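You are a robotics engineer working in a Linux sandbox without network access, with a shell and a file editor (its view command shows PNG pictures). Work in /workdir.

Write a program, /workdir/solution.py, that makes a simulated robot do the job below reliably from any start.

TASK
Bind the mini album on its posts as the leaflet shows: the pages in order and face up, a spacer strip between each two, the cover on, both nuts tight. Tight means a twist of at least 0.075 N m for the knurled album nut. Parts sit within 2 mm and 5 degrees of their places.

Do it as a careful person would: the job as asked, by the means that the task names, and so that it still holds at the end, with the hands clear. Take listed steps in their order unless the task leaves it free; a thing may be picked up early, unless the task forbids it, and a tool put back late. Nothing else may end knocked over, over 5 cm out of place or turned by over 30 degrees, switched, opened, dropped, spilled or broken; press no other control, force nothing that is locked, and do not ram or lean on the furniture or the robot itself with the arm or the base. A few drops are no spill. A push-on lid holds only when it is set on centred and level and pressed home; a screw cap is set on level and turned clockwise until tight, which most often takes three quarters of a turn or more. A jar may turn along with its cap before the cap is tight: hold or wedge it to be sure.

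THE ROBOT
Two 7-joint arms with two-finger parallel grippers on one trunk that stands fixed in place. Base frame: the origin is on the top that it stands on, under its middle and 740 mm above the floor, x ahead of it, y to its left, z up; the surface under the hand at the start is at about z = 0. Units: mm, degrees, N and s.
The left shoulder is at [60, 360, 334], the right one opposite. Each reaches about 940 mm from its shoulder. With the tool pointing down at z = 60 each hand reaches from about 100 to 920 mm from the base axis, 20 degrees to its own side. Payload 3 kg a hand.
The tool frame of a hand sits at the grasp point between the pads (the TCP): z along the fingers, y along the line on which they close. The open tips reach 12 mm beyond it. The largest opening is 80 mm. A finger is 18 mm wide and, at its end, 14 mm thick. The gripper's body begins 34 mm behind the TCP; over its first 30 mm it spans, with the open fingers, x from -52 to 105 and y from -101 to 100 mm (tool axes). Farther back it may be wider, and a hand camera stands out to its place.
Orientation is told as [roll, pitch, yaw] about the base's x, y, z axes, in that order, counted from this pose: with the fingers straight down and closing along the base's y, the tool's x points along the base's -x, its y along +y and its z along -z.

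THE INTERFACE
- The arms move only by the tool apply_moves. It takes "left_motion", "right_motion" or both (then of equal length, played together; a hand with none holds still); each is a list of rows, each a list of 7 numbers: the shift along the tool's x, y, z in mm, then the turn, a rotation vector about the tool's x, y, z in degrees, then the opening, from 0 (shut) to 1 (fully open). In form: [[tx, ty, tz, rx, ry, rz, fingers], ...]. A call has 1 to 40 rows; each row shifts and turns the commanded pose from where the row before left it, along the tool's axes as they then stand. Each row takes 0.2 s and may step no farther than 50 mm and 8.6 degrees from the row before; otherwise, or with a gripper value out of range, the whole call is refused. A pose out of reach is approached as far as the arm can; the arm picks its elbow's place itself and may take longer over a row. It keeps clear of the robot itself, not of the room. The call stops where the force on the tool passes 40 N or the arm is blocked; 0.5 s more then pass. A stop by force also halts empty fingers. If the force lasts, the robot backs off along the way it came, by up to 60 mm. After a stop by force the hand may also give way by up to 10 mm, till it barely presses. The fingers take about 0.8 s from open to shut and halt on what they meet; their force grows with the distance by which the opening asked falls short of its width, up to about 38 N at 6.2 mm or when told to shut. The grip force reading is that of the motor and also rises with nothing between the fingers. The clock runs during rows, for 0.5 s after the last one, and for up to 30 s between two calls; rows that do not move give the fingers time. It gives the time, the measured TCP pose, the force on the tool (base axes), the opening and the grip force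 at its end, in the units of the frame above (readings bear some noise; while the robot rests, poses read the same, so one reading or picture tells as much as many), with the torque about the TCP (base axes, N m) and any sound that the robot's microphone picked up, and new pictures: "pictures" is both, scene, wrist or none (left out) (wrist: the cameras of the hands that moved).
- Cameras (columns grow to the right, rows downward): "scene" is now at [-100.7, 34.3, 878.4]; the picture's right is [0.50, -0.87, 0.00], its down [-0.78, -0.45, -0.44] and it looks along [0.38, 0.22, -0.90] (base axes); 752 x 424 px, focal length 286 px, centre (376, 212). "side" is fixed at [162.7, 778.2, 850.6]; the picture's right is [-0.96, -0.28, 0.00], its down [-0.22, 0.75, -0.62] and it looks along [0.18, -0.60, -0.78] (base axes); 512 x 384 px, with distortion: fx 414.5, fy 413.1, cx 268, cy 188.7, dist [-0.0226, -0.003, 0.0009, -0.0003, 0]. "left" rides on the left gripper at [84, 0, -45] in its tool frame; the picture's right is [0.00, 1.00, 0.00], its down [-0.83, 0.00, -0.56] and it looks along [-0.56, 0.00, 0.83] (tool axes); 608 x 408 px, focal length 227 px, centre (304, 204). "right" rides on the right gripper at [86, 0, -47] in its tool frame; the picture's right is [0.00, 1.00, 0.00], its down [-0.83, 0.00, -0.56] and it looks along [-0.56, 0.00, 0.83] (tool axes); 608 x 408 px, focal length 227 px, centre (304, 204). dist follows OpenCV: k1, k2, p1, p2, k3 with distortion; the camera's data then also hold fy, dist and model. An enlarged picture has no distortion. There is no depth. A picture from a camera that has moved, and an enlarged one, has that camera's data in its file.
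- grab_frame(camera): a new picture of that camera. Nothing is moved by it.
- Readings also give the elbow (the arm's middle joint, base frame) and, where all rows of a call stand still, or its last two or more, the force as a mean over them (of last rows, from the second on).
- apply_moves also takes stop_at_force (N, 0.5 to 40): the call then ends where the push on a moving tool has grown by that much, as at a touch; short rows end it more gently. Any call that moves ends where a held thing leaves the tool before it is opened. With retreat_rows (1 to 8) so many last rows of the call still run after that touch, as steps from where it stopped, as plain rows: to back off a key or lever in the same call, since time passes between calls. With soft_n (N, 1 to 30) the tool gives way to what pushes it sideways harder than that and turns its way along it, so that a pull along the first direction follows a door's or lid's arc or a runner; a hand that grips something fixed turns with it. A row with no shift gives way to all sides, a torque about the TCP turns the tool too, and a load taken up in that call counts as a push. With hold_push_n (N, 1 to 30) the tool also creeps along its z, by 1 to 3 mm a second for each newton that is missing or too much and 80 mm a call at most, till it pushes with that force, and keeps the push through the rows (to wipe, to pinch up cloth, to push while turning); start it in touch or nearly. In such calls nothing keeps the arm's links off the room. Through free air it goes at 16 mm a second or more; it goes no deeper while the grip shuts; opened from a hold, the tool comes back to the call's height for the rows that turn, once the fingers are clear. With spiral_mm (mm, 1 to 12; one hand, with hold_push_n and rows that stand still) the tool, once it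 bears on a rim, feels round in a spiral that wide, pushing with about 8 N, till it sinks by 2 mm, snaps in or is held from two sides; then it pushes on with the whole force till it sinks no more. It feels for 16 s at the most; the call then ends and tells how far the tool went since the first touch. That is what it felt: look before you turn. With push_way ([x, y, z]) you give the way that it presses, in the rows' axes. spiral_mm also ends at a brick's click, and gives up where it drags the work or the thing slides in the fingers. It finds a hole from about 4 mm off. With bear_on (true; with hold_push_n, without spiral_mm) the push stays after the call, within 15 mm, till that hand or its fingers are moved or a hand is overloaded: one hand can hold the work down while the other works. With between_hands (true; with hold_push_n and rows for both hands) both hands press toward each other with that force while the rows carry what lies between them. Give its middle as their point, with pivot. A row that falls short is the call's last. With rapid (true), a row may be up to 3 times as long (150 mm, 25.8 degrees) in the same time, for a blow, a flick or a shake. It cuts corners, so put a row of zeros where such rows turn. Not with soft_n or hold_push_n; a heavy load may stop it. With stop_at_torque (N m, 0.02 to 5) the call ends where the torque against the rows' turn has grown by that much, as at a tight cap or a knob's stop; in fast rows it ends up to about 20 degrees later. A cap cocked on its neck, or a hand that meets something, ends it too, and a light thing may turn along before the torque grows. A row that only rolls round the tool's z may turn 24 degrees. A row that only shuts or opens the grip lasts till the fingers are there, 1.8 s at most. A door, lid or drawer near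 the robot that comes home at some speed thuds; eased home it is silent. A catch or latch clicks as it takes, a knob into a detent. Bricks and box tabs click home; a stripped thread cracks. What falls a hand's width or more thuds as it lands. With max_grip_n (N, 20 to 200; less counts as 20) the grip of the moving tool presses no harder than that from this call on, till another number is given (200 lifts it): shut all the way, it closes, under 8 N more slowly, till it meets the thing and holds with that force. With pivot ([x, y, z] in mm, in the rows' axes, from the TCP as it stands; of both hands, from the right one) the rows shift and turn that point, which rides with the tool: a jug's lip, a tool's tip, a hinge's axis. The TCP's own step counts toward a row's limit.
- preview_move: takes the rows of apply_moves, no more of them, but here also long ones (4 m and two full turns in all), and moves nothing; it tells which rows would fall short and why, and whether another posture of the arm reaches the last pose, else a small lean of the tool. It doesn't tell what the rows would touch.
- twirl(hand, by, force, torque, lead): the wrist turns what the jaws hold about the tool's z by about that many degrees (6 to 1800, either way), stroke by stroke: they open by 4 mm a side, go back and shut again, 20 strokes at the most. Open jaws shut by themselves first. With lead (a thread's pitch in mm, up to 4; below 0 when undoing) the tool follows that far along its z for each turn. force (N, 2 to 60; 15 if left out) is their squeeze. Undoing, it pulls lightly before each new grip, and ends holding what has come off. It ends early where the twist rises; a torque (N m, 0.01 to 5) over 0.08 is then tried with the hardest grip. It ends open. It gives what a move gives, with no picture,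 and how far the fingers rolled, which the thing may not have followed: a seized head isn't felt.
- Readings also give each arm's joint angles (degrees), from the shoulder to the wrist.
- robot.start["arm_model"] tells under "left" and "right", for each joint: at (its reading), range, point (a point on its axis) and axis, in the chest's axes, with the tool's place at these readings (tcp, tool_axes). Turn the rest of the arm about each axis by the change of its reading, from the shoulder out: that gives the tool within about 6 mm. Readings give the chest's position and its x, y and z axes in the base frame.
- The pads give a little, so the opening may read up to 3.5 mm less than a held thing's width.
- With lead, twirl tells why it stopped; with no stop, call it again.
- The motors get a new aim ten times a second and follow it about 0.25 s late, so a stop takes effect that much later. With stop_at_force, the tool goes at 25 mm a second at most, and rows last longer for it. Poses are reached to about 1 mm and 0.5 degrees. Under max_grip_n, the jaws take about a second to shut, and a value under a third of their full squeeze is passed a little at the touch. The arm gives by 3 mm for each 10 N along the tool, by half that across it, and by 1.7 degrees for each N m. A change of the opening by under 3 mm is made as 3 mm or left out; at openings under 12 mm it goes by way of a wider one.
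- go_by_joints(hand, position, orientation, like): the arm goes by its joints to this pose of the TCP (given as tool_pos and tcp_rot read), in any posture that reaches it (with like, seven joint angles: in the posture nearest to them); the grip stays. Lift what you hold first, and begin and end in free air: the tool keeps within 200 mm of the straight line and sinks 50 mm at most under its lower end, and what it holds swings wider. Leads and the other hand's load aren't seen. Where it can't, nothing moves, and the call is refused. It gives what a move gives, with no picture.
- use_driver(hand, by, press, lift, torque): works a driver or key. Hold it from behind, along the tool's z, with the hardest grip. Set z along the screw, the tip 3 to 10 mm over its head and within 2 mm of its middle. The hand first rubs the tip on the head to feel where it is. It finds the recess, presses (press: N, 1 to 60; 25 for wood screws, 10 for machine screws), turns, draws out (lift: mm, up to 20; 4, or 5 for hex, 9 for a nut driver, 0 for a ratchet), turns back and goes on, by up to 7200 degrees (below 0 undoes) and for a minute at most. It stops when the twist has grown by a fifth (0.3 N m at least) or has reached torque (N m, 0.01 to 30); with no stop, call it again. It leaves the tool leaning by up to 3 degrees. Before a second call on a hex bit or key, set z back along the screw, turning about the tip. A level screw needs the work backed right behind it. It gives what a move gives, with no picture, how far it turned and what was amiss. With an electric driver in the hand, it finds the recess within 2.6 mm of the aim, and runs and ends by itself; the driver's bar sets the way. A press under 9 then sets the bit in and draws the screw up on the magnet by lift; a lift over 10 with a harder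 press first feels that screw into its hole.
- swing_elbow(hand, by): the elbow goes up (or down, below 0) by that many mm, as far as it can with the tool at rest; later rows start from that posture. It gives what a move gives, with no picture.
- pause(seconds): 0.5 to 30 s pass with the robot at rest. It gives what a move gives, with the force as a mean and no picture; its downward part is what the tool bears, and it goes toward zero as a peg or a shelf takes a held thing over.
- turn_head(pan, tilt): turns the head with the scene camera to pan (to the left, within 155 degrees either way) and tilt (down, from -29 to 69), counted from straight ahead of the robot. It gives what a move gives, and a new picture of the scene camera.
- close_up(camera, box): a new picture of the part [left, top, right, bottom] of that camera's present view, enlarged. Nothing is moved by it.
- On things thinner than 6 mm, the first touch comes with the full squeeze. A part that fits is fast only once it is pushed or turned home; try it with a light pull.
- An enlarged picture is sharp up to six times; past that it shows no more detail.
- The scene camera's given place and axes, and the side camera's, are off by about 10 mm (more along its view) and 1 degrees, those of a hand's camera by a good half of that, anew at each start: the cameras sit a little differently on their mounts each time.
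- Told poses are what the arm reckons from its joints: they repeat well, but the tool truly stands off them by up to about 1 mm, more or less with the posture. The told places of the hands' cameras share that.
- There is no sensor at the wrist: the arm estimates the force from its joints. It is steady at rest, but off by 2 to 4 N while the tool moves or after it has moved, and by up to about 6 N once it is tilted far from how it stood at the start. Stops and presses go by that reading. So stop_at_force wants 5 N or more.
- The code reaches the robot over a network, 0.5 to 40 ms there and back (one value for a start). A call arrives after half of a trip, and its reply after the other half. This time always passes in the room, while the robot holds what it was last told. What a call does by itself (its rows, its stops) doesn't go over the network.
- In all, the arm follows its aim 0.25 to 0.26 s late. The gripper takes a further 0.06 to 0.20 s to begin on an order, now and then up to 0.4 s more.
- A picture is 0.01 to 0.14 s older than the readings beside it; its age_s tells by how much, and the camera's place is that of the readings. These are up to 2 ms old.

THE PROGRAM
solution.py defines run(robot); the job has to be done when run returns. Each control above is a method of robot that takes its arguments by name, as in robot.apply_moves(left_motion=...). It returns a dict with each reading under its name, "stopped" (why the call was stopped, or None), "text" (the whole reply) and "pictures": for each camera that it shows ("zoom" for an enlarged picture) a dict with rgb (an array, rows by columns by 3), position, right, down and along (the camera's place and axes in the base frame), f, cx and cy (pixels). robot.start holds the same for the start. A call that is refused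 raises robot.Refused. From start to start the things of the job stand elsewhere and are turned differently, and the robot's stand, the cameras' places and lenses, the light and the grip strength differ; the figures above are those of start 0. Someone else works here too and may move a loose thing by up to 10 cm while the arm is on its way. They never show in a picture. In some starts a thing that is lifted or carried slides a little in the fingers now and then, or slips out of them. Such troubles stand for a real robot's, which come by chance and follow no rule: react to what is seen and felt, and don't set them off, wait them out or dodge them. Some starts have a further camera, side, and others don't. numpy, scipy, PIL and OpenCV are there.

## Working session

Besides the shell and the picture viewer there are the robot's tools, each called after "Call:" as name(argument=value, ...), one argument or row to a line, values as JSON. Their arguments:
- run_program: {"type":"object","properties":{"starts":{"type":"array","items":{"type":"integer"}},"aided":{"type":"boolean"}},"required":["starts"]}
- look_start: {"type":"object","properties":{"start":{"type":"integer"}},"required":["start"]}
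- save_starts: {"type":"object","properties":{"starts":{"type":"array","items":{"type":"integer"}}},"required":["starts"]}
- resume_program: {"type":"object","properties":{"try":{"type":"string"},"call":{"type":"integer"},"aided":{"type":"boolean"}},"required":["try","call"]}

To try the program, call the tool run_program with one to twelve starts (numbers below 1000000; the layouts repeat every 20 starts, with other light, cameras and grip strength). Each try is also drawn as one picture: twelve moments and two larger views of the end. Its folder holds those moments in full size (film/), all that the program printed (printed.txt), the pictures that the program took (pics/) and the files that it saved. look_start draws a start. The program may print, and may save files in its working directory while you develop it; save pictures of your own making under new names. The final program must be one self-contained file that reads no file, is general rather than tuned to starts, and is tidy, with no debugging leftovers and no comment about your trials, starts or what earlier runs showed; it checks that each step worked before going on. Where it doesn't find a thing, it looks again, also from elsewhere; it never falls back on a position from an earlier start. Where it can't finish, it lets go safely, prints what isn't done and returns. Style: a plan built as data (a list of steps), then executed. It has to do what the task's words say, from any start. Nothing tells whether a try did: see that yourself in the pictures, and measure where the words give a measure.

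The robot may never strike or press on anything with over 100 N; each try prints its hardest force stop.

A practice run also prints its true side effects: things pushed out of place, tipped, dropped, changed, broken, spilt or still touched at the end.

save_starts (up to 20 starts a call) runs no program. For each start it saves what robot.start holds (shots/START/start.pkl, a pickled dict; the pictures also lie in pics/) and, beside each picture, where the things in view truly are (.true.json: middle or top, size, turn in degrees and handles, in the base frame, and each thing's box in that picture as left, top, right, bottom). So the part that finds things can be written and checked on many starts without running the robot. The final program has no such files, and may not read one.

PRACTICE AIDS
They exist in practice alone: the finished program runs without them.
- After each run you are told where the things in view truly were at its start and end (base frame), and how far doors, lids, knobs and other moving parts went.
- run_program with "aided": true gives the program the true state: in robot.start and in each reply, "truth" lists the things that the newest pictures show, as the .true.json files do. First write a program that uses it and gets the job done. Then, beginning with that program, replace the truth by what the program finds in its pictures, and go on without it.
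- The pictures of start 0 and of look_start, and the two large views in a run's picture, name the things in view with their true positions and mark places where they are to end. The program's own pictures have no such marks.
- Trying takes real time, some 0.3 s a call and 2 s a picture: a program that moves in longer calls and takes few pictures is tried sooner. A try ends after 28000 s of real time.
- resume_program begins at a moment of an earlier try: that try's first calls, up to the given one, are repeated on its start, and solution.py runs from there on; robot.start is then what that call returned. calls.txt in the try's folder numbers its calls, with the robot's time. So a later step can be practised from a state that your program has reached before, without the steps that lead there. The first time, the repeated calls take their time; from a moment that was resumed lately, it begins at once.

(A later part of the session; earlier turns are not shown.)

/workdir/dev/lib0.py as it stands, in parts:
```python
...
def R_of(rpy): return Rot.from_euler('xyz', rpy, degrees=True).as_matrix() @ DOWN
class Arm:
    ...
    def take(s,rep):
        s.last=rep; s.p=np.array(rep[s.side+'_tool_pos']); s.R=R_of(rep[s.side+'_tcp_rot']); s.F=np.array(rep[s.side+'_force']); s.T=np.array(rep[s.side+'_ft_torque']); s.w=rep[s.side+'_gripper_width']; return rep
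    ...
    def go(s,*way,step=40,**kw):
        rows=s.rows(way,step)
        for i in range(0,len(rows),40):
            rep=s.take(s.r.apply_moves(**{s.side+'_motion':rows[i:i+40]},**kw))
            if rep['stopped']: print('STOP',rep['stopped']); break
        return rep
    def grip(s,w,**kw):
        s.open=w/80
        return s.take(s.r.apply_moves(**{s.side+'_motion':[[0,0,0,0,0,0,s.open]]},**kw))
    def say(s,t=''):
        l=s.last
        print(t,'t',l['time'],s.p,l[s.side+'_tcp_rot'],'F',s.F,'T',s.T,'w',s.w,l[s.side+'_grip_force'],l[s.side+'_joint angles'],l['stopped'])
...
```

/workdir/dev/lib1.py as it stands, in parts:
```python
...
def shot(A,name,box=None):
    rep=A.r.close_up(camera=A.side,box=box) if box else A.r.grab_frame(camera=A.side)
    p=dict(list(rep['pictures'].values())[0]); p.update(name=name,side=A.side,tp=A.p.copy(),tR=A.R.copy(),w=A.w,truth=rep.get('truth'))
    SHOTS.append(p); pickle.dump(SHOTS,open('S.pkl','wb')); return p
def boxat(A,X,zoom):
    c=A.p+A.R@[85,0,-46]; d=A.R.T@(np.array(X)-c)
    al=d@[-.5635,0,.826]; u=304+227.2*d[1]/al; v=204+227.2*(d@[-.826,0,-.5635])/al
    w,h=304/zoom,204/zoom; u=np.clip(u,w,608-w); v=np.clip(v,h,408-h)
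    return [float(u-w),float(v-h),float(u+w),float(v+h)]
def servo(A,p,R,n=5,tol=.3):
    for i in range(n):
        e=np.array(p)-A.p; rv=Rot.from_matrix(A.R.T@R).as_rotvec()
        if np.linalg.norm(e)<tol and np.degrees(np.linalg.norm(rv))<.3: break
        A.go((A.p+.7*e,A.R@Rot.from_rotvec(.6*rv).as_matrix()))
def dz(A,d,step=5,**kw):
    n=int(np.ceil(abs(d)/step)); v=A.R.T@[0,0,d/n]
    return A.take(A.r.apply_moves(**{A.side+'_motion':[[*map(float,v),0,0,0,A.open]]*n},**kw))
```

View /workdir/dev/a.png

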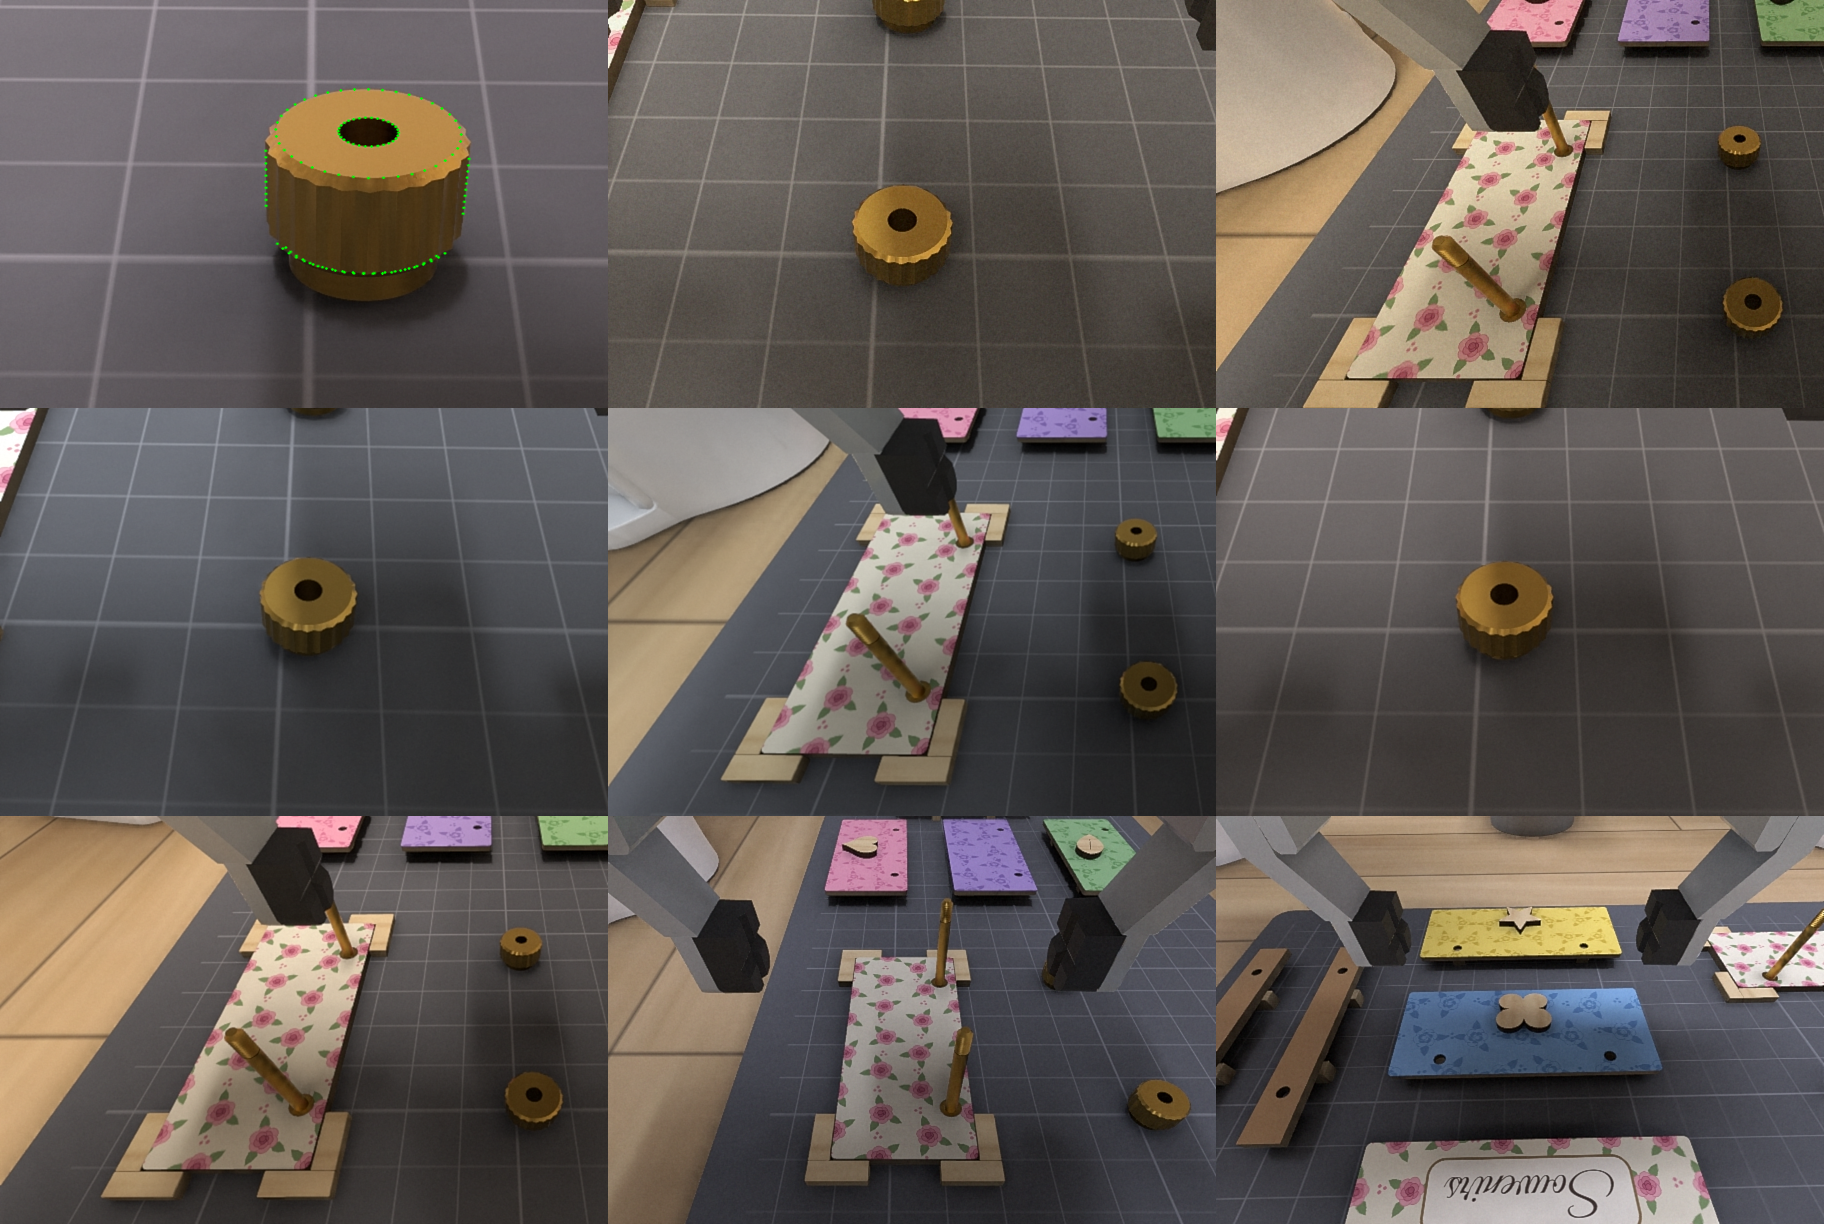

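```bash
cd /workdir; ls; ls dev runs; cat dev/lib0.py; cat dev/lib1.py
```

```text
dev
pics
runs
shots
solution.py
start0
dev:
a.png
b.png
c.png
col.py
exp2.py
exp3.py
exp4.py
fit0.py
fitnut.py
geo.py
layouts.py
lib0.py
lib1.py
m0.png
m1.png
mont.py

runs:
002_start0
003_start0
003_start17
003_start19
003_start6
003_start8
004_start0
005_start0
006_start0
007_start0
008_start0
008_start1
008_start2
008_start3
008_start4
008_start5
009_start0
009_start10
009_start11
009_start18
009_start19
009_start2
009_start6
009_start7
import numpy as np, cv2, pickle
from scipy.spatial.transform import Rotation as Rot
DOWN = np.diag([-1.0, 1.0, -1.0])
def R_of(rpy): return Rot.from_euler('xyz', rpy, degrees=True).as_matrix() @ DOWN
class Arm:
    def __init__(s, robot, side):
        s.r=robot; s.side=side; s.take(robot.start); s.open=1.0
    def take(s,rep):
        s.last=rep; s.p=np.array(rep[s.side+'_tool_pos']); s.R=R_of(rep[s.side+'_tcp_rot']); s.F=np.array(rep[s.side+'_force']); s.T=np.array(rep[s.side+'_ft_torque']); s.w=rep[s.side+'_gripper_width']; return rep
    def rows(s,way,step=40,turn=8):
        out=[];p,R=s.p,s.R
        for (q,Q) in way:
            q=np.array(q,float); rv=Rot.from_matrix(R.T@Q).as_rotvec()
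            n=max(1,int(np.ceil(max(np.linalg.norm(q-p)/step,np.degrees(np.linalg.norm(rv))/turn))))
            for i in range(n):
                Ri=R@Rot.from_rotvec(rv*i/n).as_matrix()
                out.append([*(Ri.T@(q-p)/n),*np.degrees(rv/n),s.open])
            p,R=q,Q
        return [[float(x) for x in r] for r in out]
    def go(s,*way,step=40,**kw):
        rows=s.rows(way,step)
        for i in range(0,len(rows),40):
            rep=s.take(s.r.apply_moves(**{s.side+'_motion':rows[i:i+40]},**kw))
            if rep['stopped']: print('STOP',rep['stopped']); break
        return rep
    def grip(s,w,**kw):
        s.open=w/80
        return s.take(s.r.apply_moves(**{s.side+'_motion':[[0,0,0,0,0,0,s.open]]},**kw))
    def say(s,t=''):
        l=s.last
        print(t,'t',l['time'],s.p,l[s.side+'_tcp_rot'],'F',s.F,'T',s.T,'w',s.w,l[s.side+'_grip_force'],l[s.side+'_joint angles'],l['stopped'])
import sys,re,time
def pv(A,way,step=1000,turn=200):
    t=A.r.preview_move(**{A.side+'_motion':A.rows(way,step=step,turn=turn)})['text']
    if 'every row' in t: return 'ok'
    m=re.search(r'\(row (\d+): ([^;]*); short by ([\d.]+)',t)
    why=m.group(2); why='B' if 'body' in why else 'O' if 'other' in why else 'S' if 'stretch' in why else 'J' if 'joint' in why else why
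    return f"{m.group(1)}{why}{float(m.group(3)):.0f}"+('*' if 'another' in t else '')
SHOTS=[]
def shot(A,name,box=None):
    rep=A.r.close_up(camera=A.side,box=box) if box else A.r.grab_frame(camera=A.side)
    p=dict(list(rep['pictures'].values())[0]); p.update(name=name,side=A.side,tp=A.p.copy(),tR=A.R.copy(),w=A.w,truth=rep.get('truth'))
    SHOTS.append(p); pickle.dump(SHOTS,open('S.pkl','wb')); return p
def boxat(A,X,zoom):
    c=A.p+A.R@[85,0,-46]; d=A.R.T@(np.array(X)-c)
    al=d@[-.5635,0,.826]; u=304+227.2*d[1]/al; v=204+227.2*(d@[-.826,0,-.5635])/al
    w,h=304/zoom,204/zoom; u=np.clip(u,w,608-w); v=np.clip(v,h,408-h)
    return [float(u-w),float(v-h),float(u+w),float(v+h)]
def servo(A,p,R,n=5,tol=.3):
    for i in range(n):
        e=np.array(p)-A.p; rv=Rot.from_matrix(A.R.T@R).as_rotvec()
        if np.linalg.norm(e)<tol and np.degrees(np.linalg.norm(rv))<.3: break
        A.go((A.p+.7*e,A.R@Rot.from_rotvec(.6*rv).as_matrix()))
def dz(A,d,step=5,**kw):
    n=int(np.ceil(abs(d)/step)); v=A.R.T@[0,0,d/n]
    return A.take(A.r.apply_moves(**{A.side+'_motion':[[*map(float,v),0,0,0,A.open]]*n},**kw))
```

```bash
cd /workdir; cat dev/fit0.py; cat dev/fitnut.py; cat dev/geo.py; cat dev/mont.py; nproc; free -g
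```

```text
import pickle,numpy as np,cv2,sys
from scipy.spatial.transform import Rotation as Rot
from scipy.optimize import least_squares
from scipy.ndimage import gaussian_filter1d
np.set_printoptions(precision=2,suppress=True,linewidth=150)
S={p['name']:p for p in pickle.load(open('runs/006_start0/S.pkl','rb'))}
def cam(p,m):
    R=np.stack([p['right'],p['down'],p['along']],1)
    return p['position']+R@m[:3], R@Rot.from_rotvec(np.radians(m[3:6])).as_matrix()
def proj(p,m,X):
    C,R=cam(p,m); d=(X-C)@R
    return d[:,:2]/d[:,2:]*p['f']*(1+m[6]/100)+[p['cx']-m[7],p['cy']-m[7]]
def search(p,uv,n,reach):
    img=p['rgb'].astype(np.float32)
    s=np.arange(-reach-2,reach+2.01,.5); t=n[:,::-1]*[1,-1]
    prof=0
    for k in (-1.5,0,1.5):
        q=(uv[:,None]+s[None,:,None]*n[:,None]+k*t[:,None]).astype(np.float32)
        prof=prof+cv2.remap(img,q[...,0],q[...,1],cv2.INTER_CUBIC,borderMode=cv2.BORDER_REPLICATE)/3
    g=np.linalg.norm(gaussian_filter1d(prof,1.5,axis=1,order=1),axis=2)
    i=np.argmax((g*np.exp(-.5*(s/reach)**2))[:,4:-4],1)+4; r=np.arange(len(i))
    a,b,c=g[r,i-1],g[r,i],g[r,i+1]
    off=s[i]+.5*np.clip(.5*(a-c)/np.minimum(a-2*b+c,-1e-6),-1,1)
    ok=(b>3)&(uv[:,0]>5)&(uv[:,0]<603)&(uv[:,1]>5)&(uv[:,1]<403)
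    return uv+off[:,None]*n,ok
def line(a,b,n):
    a,b=np.array(a,float),np.array(b,float); return np.linspace(a,b,n),np.tile((b-a)/np.linalg.norm(b-a),(n,1))
def circ(c,r,n,sg=1):
    t=np.linspace(0,2*np.pi,n,endpoint=False); return np.array(c)+r*np.c_[np.cos(t),np.sin(t),0*t],sg*np.c_[-np.sin(t),np.cos(t),0*t]
def cat(L): return np.vstack([l[0] for l in L]),np.vstack([l[1] for l in L])
def plate(w,l,hx,hy,hr):
    return cat([line([w,-l+3,0],[w,l-3,0],40),line([w-3,l,0],[-w+3,l,0],20),line([-w,l-3,0],[-w,-l+3,0],40),line([-w+3,-l,0],[w-3,-l,0],20),circ([hx,hy,0],hr,20,-1),circ([hx,-hy,0],hr,20,-1)])
def place(XT,q):
    R=Rot.from_rotvec(np.radians(q[3:6])).as_matrix(); return XT[0]@R.T+q[:3],XT[1]@R.T
def fit(views,model,x0,sig,reaches,draw=None):
    x=x0.copy()
    for reach in reaches:
        obs=[]
        for p in views:
            X,T=model(x,p); uv=proj(p,x,X); t=proj(p,x,X+.05*T)-uv; t/=np.linalg.norm(t,axis=1)[:,None]; n=t[:,::-1]*[-1,1]
            sc=p['f']/np.median(np.linalg.norm(X-p['position'],axis=1))
            m,ok=search(p,uv,n,max(1.5,reach*sc)); obs.append((m,n,ok,max(.3,reach*sc/6)))
        def res(x,raw=False):
            r=[(((proj(p,x,model(x,p)[0])-m)*n).sum(1)+x[8])[ok]/(1 if raw else s) for p,(m,n,ok,s) in zip(views,obs)]
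            return r if raw else np.concatenate([np.sign(a)*np.sqrt(np.log1p(a*a)) for a in r]+[(x-x0)/sig])
        x=least_squares(res,x,x_scale=sig,max_nfev=30).x
    print('res',[round(float(np.median(abs(r))),2) for r in res(x,True)])
    if draw:
        ims=[]
        for p,(m,n,ok,s) in zip(views,obs):
            im=p['rgb'][...,::-1].copy()
            for u in proj(p,x,model(x,p)[0]): cv2.circle(im,tuple(np.round(u*16).astype(int)),12,(0,255,0),-1,cv2.LINE_AA,4)
            ims.append(im[::-1,::-1])
        if len(ims)%2: ims.append(ims[0]*0)
        cv2.imwrite(draw,np.vstack([np.hstack(ims[i:i+2]) for i in range(0,len(ims),2)]))
    return x
if __name__=='__main__':
    V=[S[k] for k in S if k.startswith('blue')]
    x0=np.r_[np.zeros(7),.5,0, 340,-20,17,0,0,0, 27,62.5,19,40,3]
    sig=np.r_[5,5,5,.6,.6,.6,1e-3,1e-3,1e-3, 3,3,1,.1,.1,1, 1e-3,1e-3,.1,.1,.01]
    mod=lambda x,p:place(plate(*x[15:20]),x[9:15])
    x=fit(V,mod,x0,sig,[9,6,3,1.5]); print(x)
    sig=np.r_[5,5,5,.6,.6,.6,1,1,1, 3,3,3,.3,.3,1, 1,1e-3,1,1,1]
    x=fit(V,mod,x,sig,[1.5,1,.6,.5]); print(x)
    sig[6]=1e-4;x[6]=0
    x=fit(V,mod,x,sig,[.6,.5]); print(x)
    m=x[:9]
    x0=np.r_[m,335,-125,18,0,0,90,8.5,62.5,0,40,3]; sig=np.r_[np.full(9,1e-4),3,3,3,.1,.1,1,1,1e-3,1,1,1]
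    print('spacer',fit([S['sp'],S['spz']],mod,x0,sig,[1.5,1,.6])[9:])
    def posts(x,p):
        C,_=cam(p,x); L=[]
        for c in (x[9:11],x[11:13]):
            d=c-C[:2]; d/=np.linalg.norm(d); e=np.array([-d[1],d[0]])
            for s in(-1,1):
                L.append(line([*(c+s*x[13]*e),16],[*(c+s*x[13]*e),40],20)); L.append(line([*(c+s*x[18]*e),44],[*(c+s*x[18]*e),50],10))
            L.append(circ([*c,x[14]],x[15],20)); L.append(circ([*c,x[16]],x[17],20))
        return cat(L)
    x0=np.r_[m,298.5,130,298.5,210,2.5,53,1.4,10.2,4,2.5]; x0[8]=0; sig=np.r_[np.full(9,1e-4),np.ones(10)]
    print('posts',fit([S[k] for k in ('b0','b0p','b9p','b9q')],posts,x0,sig,[1.5,1,.6,.4,.3],'dev/a.png')[9:])
import sys;sys.path.insert(0,'dev')
from fit0 import *
m=np.r_[4.63,-2.39,-3.03,.39,.27,-1.31,0,.6,0]
def nut(x,p):
    C,_=cam(p,x); c=x[9:11]; d=c-C[:2]; d/=np.linalg.norm(d); e=np.array([-d[1],d[0]]); z=18.5
    L=[circ([*c,z],x[11],30),circ([*c,z],x[12],40)]
    for s in(-1,1): L.append(line([*(c+s*x[13]*e),z-7],[*(c+s*x[13]*e),z-2],10))
    for r,h in ((x[13],x[14]),(x[15],x[16])):
        X,T=circ([*c,z-h],r,60); k=(X[:,:2]-c)@d<-.5*r; L.append((X[k],T[k]))
    return cat(L)
x0=np.r_[m,379.3,130,2.7,8.4,9.3,9.3,7,12]; sig=np.r_[np.full(9,1e-4),np.ones(8)]
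print(fit([S['n9z']],nut,x0,sig,[1.5,1,.6],'dev/a.png')[9:])
import pickle,numpy as np,cv2
def ray(p,u,v): return p['along']+p['right']*(u-p['cx'])/p['f']+p['down']*(v-p['cy'])/p['f']
def onz(p,u,v,z):
    d=ray(p,u,v); return p['position']+d*(z-p['position'][2])/d[2]
def proj(p,X):
    d=np.asarray(X)-p['position']; z=d@p['along']
    return np.stack([p['cx']+p['f']*(d@p['right'])/z,p['cy']+p['f']*(d@p['down'])/z],-1)
def top(p,x0,x1,y0,y1,z,s):
    xs=np.arange(x1,x0,-s);ys=np.arange(y1,y0,-s)
    X=np.stack(np.broadcast_arrays(xs[:,None],ys[None],z),-1)
    uv=proj(p,X).astype(np.float32)-0.5
    return cv2.remap(p['rgb'],uv[...,0],uv[...,1],cv2.INTER_LINEAR)
import sys,pickle,cv2,numpy as np
S=pickle.load(open(sys.argv[1]+'/S.pkl','rb'))
names=sys.argv[3:]; cols=int(sys.argv[2])
ims=[]
for i,p in enumerate(S):
    if not names or p['name'] in names or str(i) in names:
        im=cv2.resize(p['rgb'][::-1,::-1,::-1].copy(),(608,408)); cv2.putText(im,f"{i} {p['name']}",(5,400),0,.6,(0,255,255),1); ims.append(im)
while len(ims)%cols: ims.append(ims[0]*0)
cv2.imwrite('/workdir/dev/a.png',np.vstack([np.hstack(ims[i:i+cols]) for i in range(0,len(ims),cols)]))
2
               total        used        free      shared  buff/cache   available
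Mem:               3           0           3           0           0           3
Swap:              0           0           0
```

View /workdir/start0/pics/000_scene.png

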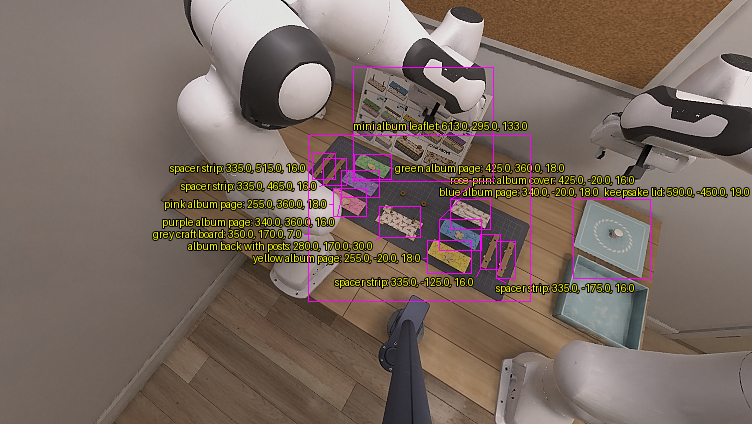

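```bash
cd /workdir; cat dev/exp4.py; cat dev/exp3.py; python3 -c "
import pickle
s=pickle.load(open('shots/1/start.pkl','rb'))
print(s.keys()); print(s['text'][:3000])
"; cat shots/1/pics/*scene*.true.json | head -c 2500
```

```text
def hshot(robot,name,box=None):
    rep=robot.close_up(camera='scene',box=box) if box else robot.grab_frame(camera='scene')
    p=dict(list(rep['pictures'].values())[0]); p.update(name=name,side='scene',truth=rep.get('truth')); SHOTS.append(p)
def run(robot):
    sys.stdout=open('log.txt','w',buffering=1)
    L=Arm(robot,'left'); A=Arm(robot,'right')
    b=np.array([t for t in robot.start['truth'] if 'board' in t['name']][0]['centre'])*[1,1,0]
    R9=R_of([0,0,90]); R0=R_of([0,0,0]); RS=R_of([0,25,0])
    L.go(([L.p[0]-30,L.p[1],350],R0),([420,L.p[1],350],R0),([380,420,300],RS)); L.say(); shot(L,'sL')
    L.go(([330,620,300],R_of([0,0,45])))
    A.go(([A.p[0]-30,A.p[1],350],R0),([420,A.p[1],350],R0),([380,-150,300],RS)); A.say(); shot(A,'sR')
    A.go(([380,120,300],RS)); A.say(); shot(A,'sM')
    A.go(([380,b[1],230],R_of([0,-25,0]))); A.say(); shot(A,'leafW')
    c=b+[-10,-190,0]
    A.go((c+[0,0,200],R0))
    for i,(p,yaw) in enumerate([([10,0,80],1),([10,0,80],179),([60,10,70],90),([-50,10,70],90),([0,-30,170],90)]):
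        A.go((c+p,R_of([0,0,yaw]))); A.say(); shot(A,f'c{i}',boxat(A,c+[0,0,17],1.3))
    c=b+[-70,0,0]
    for i,p in enumerate([[80,-10,80],[0,-35,80]]):
        A.go((c+p,R9)); A.say(); shot(A,f'b{i}',boxat(A,c+[5,-10,25],1.6))
    A.go((b+[30,-40,75],R9)); shot(A,'nut'); shot(A,'nutz',boxat(A,b+[30,-40,15],3))
    A.go(([380,-200,250],R0),([330,-620,300],R_of([0,0,-45]))); A.say()
    robot.turn_head(pan=15,tilt=50); hshot(robot,'head'); hshot(robot,'headz',[251,110,501,250])
    pickle.dump(SHOTS,open('S.pkl','wb'))
def near(p,key,at):
    c=[t for t in p['truth'] if key in t['name']]
    if not c: return None
    t=min(c,key=lambda t:np.linalg.norm(np.array(t['centre'])-at)); return np.round(np.array(t['centre'])-at,1).tolist(),t['yaw'],t['tilt'],{k:v for k,v in t.items() if k not in('name','centre','yaw','tilt','size','box')}
def run(robot):
    sys.stdout=open('log.txt','w',buffering=1)
    L=Arm(robot,'left'); A=Arm(robot,'right')
    park=([330,620,300],R_of([0,0,45]))
    R9=R_of([0,0,90]); R0=R_of([0,0,0])
    L.go(([L.p[0]-20,L.p[1],350],R0),([450,L.p[1],340],R0),([430,450,340],R_of([0,0,20])),park)
    A.go(([A.p[0]-20,A.p[1],340],R0),([400,-200,260],R0))
    for i,(p,yaw) in enumerate([([350,-20,80],0),([350,-20,80],180),([400,-10,70],90),([280,-10,70],90),([340,-50,170],90)]):
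        A.go((p,R_of([0,0,yaw-.01 if yaw else 1]))); shot(A,f'c{i}')
    for name,p,R,w in [('blue',[340,-20,23],R9,70),('spacer',[335,-125,23],R0,40),('cover',[425,-20,23],R9,70),('yellow',[255,-20,23],R9,70)]:
        A.open=w/80
        A.go(([A.p[0],A.p[1],max(A.p[2],85)],A.R),([p[0],p[1],85],R)); print(name,'look',near(shot(A,name+'_look'),name,np.array(p)))
        A.go(([p[0],p[1],40],R)); A.go((p,R),step=10); servo(A,p,R,2,.6)
        A.grip(0); print('  grip',A.w,A.last['right_grip_force'])
        dz(A,50,step=15); print('  lift',A.w,A.last['stopped'],near(shot(A,name+'_lift'),name,A.p))
        A.go(([440,170,72],R9)); print('  carry',A.w,near(shot(A,name+'_carry'),name,A.p))
        if A.last['stopped']: print(A.last['text'][-300:]); continue
        A.go(([p[0],p[1],72],R))
        if A.last['stopped']: shot(A,name+'_lost'); continue
        A.go(([p[0],p[1],32],R)); dz(A,-10,step=2,stop_at_force=6); A.grip(w); dz(A,50,step=20)
dict_keys(['stopped', 'text', 'time', 'left_tool_pos', 'left_tcp_rot', 'left_force', 'left_ft_torque', 'left_gripper_width', 'left_grip_force', 'left_joint angles', 'left_elbow', 'right_tool_pos', 'right_tcp_rot', 'right_force', 'right_ft_torque', 'right_gripper_width', 'right_grip_force', 'right_joint angles', 'right_elbow', 'chest position', 'chest axes', 'head pan, tilt', 'pictures', 'arm_model'])
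time: 0.0
left_tool_pos: [542.2, 255.6, 339.1]
left_tcp_rot: [0.0, 0.0, 0.0]
left_force: [0.0, 0.0, 0.0]
left_ft_torque: [0.0, 0.0, 0.0]
left_gripper_width: 80.0
left_grip_force: 0.1
left_joint angles: [6.5, -9.5, 5.4, 128.4, 1.0, 61.1, 11.4]
left_elbow: [87.8, 349.0, 659.0]
right_tool_pos: [613.2, -299.7, 297.5]
right_tcp_rot: [0.0, 0.0, -0.2]
right_force: [0.0, 0.0, 0.0]
right_ft_torque: [0.0, 0.0, 0.0]
right_gripper_width: 80.0
right_grip_force: 0.2
right_joint angles: [4.7, 3.4, 1.5, 119.5, -0.1, 57.0, 6.5]
right_elbow: [161.0, -349.0, 645.2]
chest position: [-0.1, -0.1, 333.9]
chest axes: [[1.0, 0.0, 0.0], [0.0, 1.0, 0.0], [0.0, 0.0, 1.0]]
head pan, tilt: [18.4, 63.2]
{"time_s": 0.0, "things": [{"name": "blue album page", "centre": [340.0, -20.0, 18.0], "size": [125.0, 54.0, 7.0], "yaw": -90.0, "tilt": 0, "foot_top_z": [14.0, 21.0], "box": [409, 216, 449, 240]}, {"name": "spacer strip", "centre": [335.0, 465.0, 16.0], "size": [125.0, 17.0, 4.0], "yaw": 0.0, "tilt": 0, "foot_top_z": [14.0, 18.0], "box": [289, 176, 308, 205]}, {"name": "pink album page", "centre": [255.0, 360.0, 18.0], "size": [125.0, 54.0, 7.0], "yaw": -90.0, "tilt": 0, "foot_top_z": [14.0, 21.0], "box": [296, 205, 335, 229]}, {"name": "spacer strip", "centre": [335.0, -125.0, 16.0], "size": [125.0, 17.0, 4.0], "yaw": 0.0, "tilt": 0, "foot_top_z": [14.0, 18.0], "box": [453, 221, 466, 256]}, {"name": "green album page", "centre": [425.0, 360.0, 18.0], "size": [125.0, 54.0, 7.0], "yaw": -90.0, "tilt": 0, "foot_top_z": [14.0, 21.0], "box": [317, 168, 353, 189]}, {"name": "spacer strip", "centre": [335.0, 515.0, 16.0], "size": [125.0, 17.0, 4.0], "yaw": 0.0, "tilt": 0, "foot_top_z": [14.0, 18.0], "box": [276, 172, 296, 201]}, {"name": "yellow album page", "centre": [255.0, -20.0, 18.0], "size": [125.0, 54.0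, 7.0], "yaw": -90.0, "tilt": 0, "foot_top_z": [14.0, 21.0], "box": [402, 237, 444, 264]}, {"name": "spacer strip", "centre": [335.0, -175.0, 16.0], "size": [125.0, 17.0, 4.0], "yaw": 0.0, "tilt": 0, "foot_top_z": [14.0, 18.0], "box": [469, 226, 481, 261]}, {"name": "purple album page", "centre": [340.0, 360.0, 16.0], "size": [125.0, 54.0, 3.0], "yaw": -90.0, "tilt": 0, "foot_top_z": [14.0, 17.0], "box": [307, 186, 345, 208]}, {"name": "rose-print album cover", "centre": [425.0, -20.0, 16.0], "size": [125.0, 54.0, 4.0], "yaw": -90.0, "tilt": 0, "foot_top_z": [14.0, 18.0], "box": [416, 195, 454, 219]}, {"name": "knurled album nut", "centre": [380.0, 210.0, 12.0], "size": [19.0, 19.0, 12.0], "yaw": -90.0, "tilt": 0, "foot_top_z": [6.0, 18.0]}, {"name": "knurled album nut", "centre": [365.0, 141.0, 12.0], "size": [19.0, 19.0, 12.0], "yaw": 16.0, "tilt": 0, "foot_top_z": [6.0, 18.0]}, {"name": "mini album leaflet", "centre": [608.0, 152.0, 133.0], "size": [420.0, 193.0, 265.0], "yaw": -90.0, "tilt": 0, "foot_top_z": [0.0, 265.0], "box": [343, 80, 480, 191]}, {"name": "keepsake lid", "centre": [590.0, -450.0, 19.0], "size": [202.0, 202.0, 38.0], "yaw": -90.0, "tilt": 0, "foot_top_z": [0.0, 39.0], "box": [532, 173, 595, 236]}, {"name": "grey craft board", "centre": [350.0, 170.0, 7.0], "size": [760.0, 290.0, 14.0], "yaw": -90.0, "tilt": 0, "foot_top_z": [0.0, 14
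```

```bash
cd /workdir; cat > dev/exp5.py <<'EOF'
def nuts(p):
    return [(t['centre'],t['yaw'],t['tilt'],t.get('foot_top_z')) for t in p['truth'] if 'nut' in t['name'] or 'back' in t['name']]
def run(robot):
    sys.stdout=open('log.txt','w',buffering=1)
    L=Arm(robot,'left'); A=Arm(robot,'right')
    park=([330,620,300],R_of([0,0,45]))
    R9=R_of([0,0,90]); R0=R_of([0,0,0])
    L.go(([L.p[0]-20,L.p[1],350],R0),([450,L.p[1],340],R0),([430,450,340],R_of([0,0,20])),park)
    A.go(([A.p[0]-20,A.p[1],340],R0),([400,-200,260],R0))
    A.open=40/80
    A.go(([380,210,80],R9)); print(nuts(shot(A,'n0')))
    A.go(([380,210,40],R9)); A.go(([380,210,22],R9),step=10); servo(A,[380,210,22],R9,3,.4)
    A.grip(0); A.say('grip'); dz(A,55,step=15); shot(A,'lift',boxat(A,A.p-[0,0,10],3))
    P=np.array([298.5,210,74])
    A.go((P,R9)); servo(A,P,R9); A.say('hover'); print(nuts(shot(A,'hover',boxat(A,A.p-[0,0,15],3))))
    dz(A,-16,step=1,stop_at_force=5); A.say('down'); print(nuts(shot(A,'down',boxat(A,A.p-[0,0,15],3))))
    for i in range(5):
        rep=A.take(robot.twirl(hand='right',by=360,force=15,torque=.12,lead=.8)); A.say('tw'); print(rep['text'][-500:]); print({k:v for k,v in rep.items() if 'left' not in k and 'right' not in k and k not in('text','truth','pictures')})
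        print(nuts(shot(A,f'tw{i}',boxat(A,A.p-[0,0,15],3))))
EOF
cat dev/lib0.py dev/lib1.py dev/exp5.py > solution.py
```

```text
(no output)
```

Call:
run_program(
  starts=[1],
  aided=true,
)

```text
start 1: the program ran to its end; ended at 163 s after 29 calls; force stops 0; side effects: none; picture: runs/010_start1/film.png
truly, at the start (base frame, mm): blue album page middle [340.0, -20.0, 18.0], turned -90.0 degrees; spacer strip middle [335.0, 465.0, 16.0], turned 0.0 degrees; pink album page middle [255.0, 360.0, 18.0], turned -90.0 degrees; spacer strip middle [335.0, -125.0, 16.0], turned 0.0 degrees; green album page middle [425.0, 360.0, 18.0], turned -90.0 degrees; spacer strip middle [335.0, 515.0, 16.0], turned 0.0 degrees; yellow album page middle [255.0, -20.0, 18.0], turned -90.0 degrees; spacer strip middle [335.0, -175.0, 16.0], turned 0.0 degrees; purple album page middle [340.0, 360.0, 16.0], turned -90.0 degrees; rose-print album cover middle [425.0, -20.0, 16.0], turned -90.0 degrees; knurled album nut middle [380.0, 210.0, 12.0], turned -90.0 degrees; knurled album nut middle [365.0, 141.0, 12.0], turned 16.0 degrees; mini album leaflet middle [608.0, 152.0, 133.0], turned -90.0 degrees; keepsake lid middle [590.0, -450.0, 19.0], turned -90.0 degrees; grey craft board middle [350.0, 170.0, 7.0], turned -90.0 degrees; keepsake box middle [345.0, -450.0, 24.0], turned -90.0 degrees
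truly, at the end (base frame, mm): blue album page middle [340.0, -20.0, 18.0], turned -90.0 degrees; spacer strip middle [335.0, 465.0, 16.0], turned 0.0 degrees; pink album page middle [255.0, 360.0, 18.0], turned -90.0 degrees; spacer strip middle [335.0, -125.0, 16.0], turned 0.0 degrees; green album page middle [425.0, 360.0, 18.0], turned -90.0 degrees; spacer strip middle [335.0, 515.0, 16.0], turned 0.0 degrees; yellow album page middle [255.0, -20.0, 18.0], turned -90.0 degrees; spacer strip middle [335.0, -175.0, 16.0], turned 0.0 degrees; purple album page middle [340.0, 360.0, 16.0], turned -90.0 degrees; rose-print album cover middle [425.0, -20.0, 16.0], turned -90.0 degrees; knurled album nut middle [299.0, 210.0, 54.0], turned -87.0 degrees; knurled album nut middle [365.0, 141.0, 12.0], turned 16.0 degrees; album back with posts middle [281.0, 170.0, 30.0], turned -90.0 degrees; grey craft board middle [350.0, 170.0, 7.0], turned -90.0 degrees; mini album leaflet middle [608.0, 152.0, 133.0], turned -90.0 degrees; napkin middle [549.0, 785.0, 25.0], its own corners [[580.0, 877.0, 2.0], [527.0, 819.0, 10.0], [568.0, 668.0, 0.0], [619.0, 694.0, 48.0]], 18% lying open
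```

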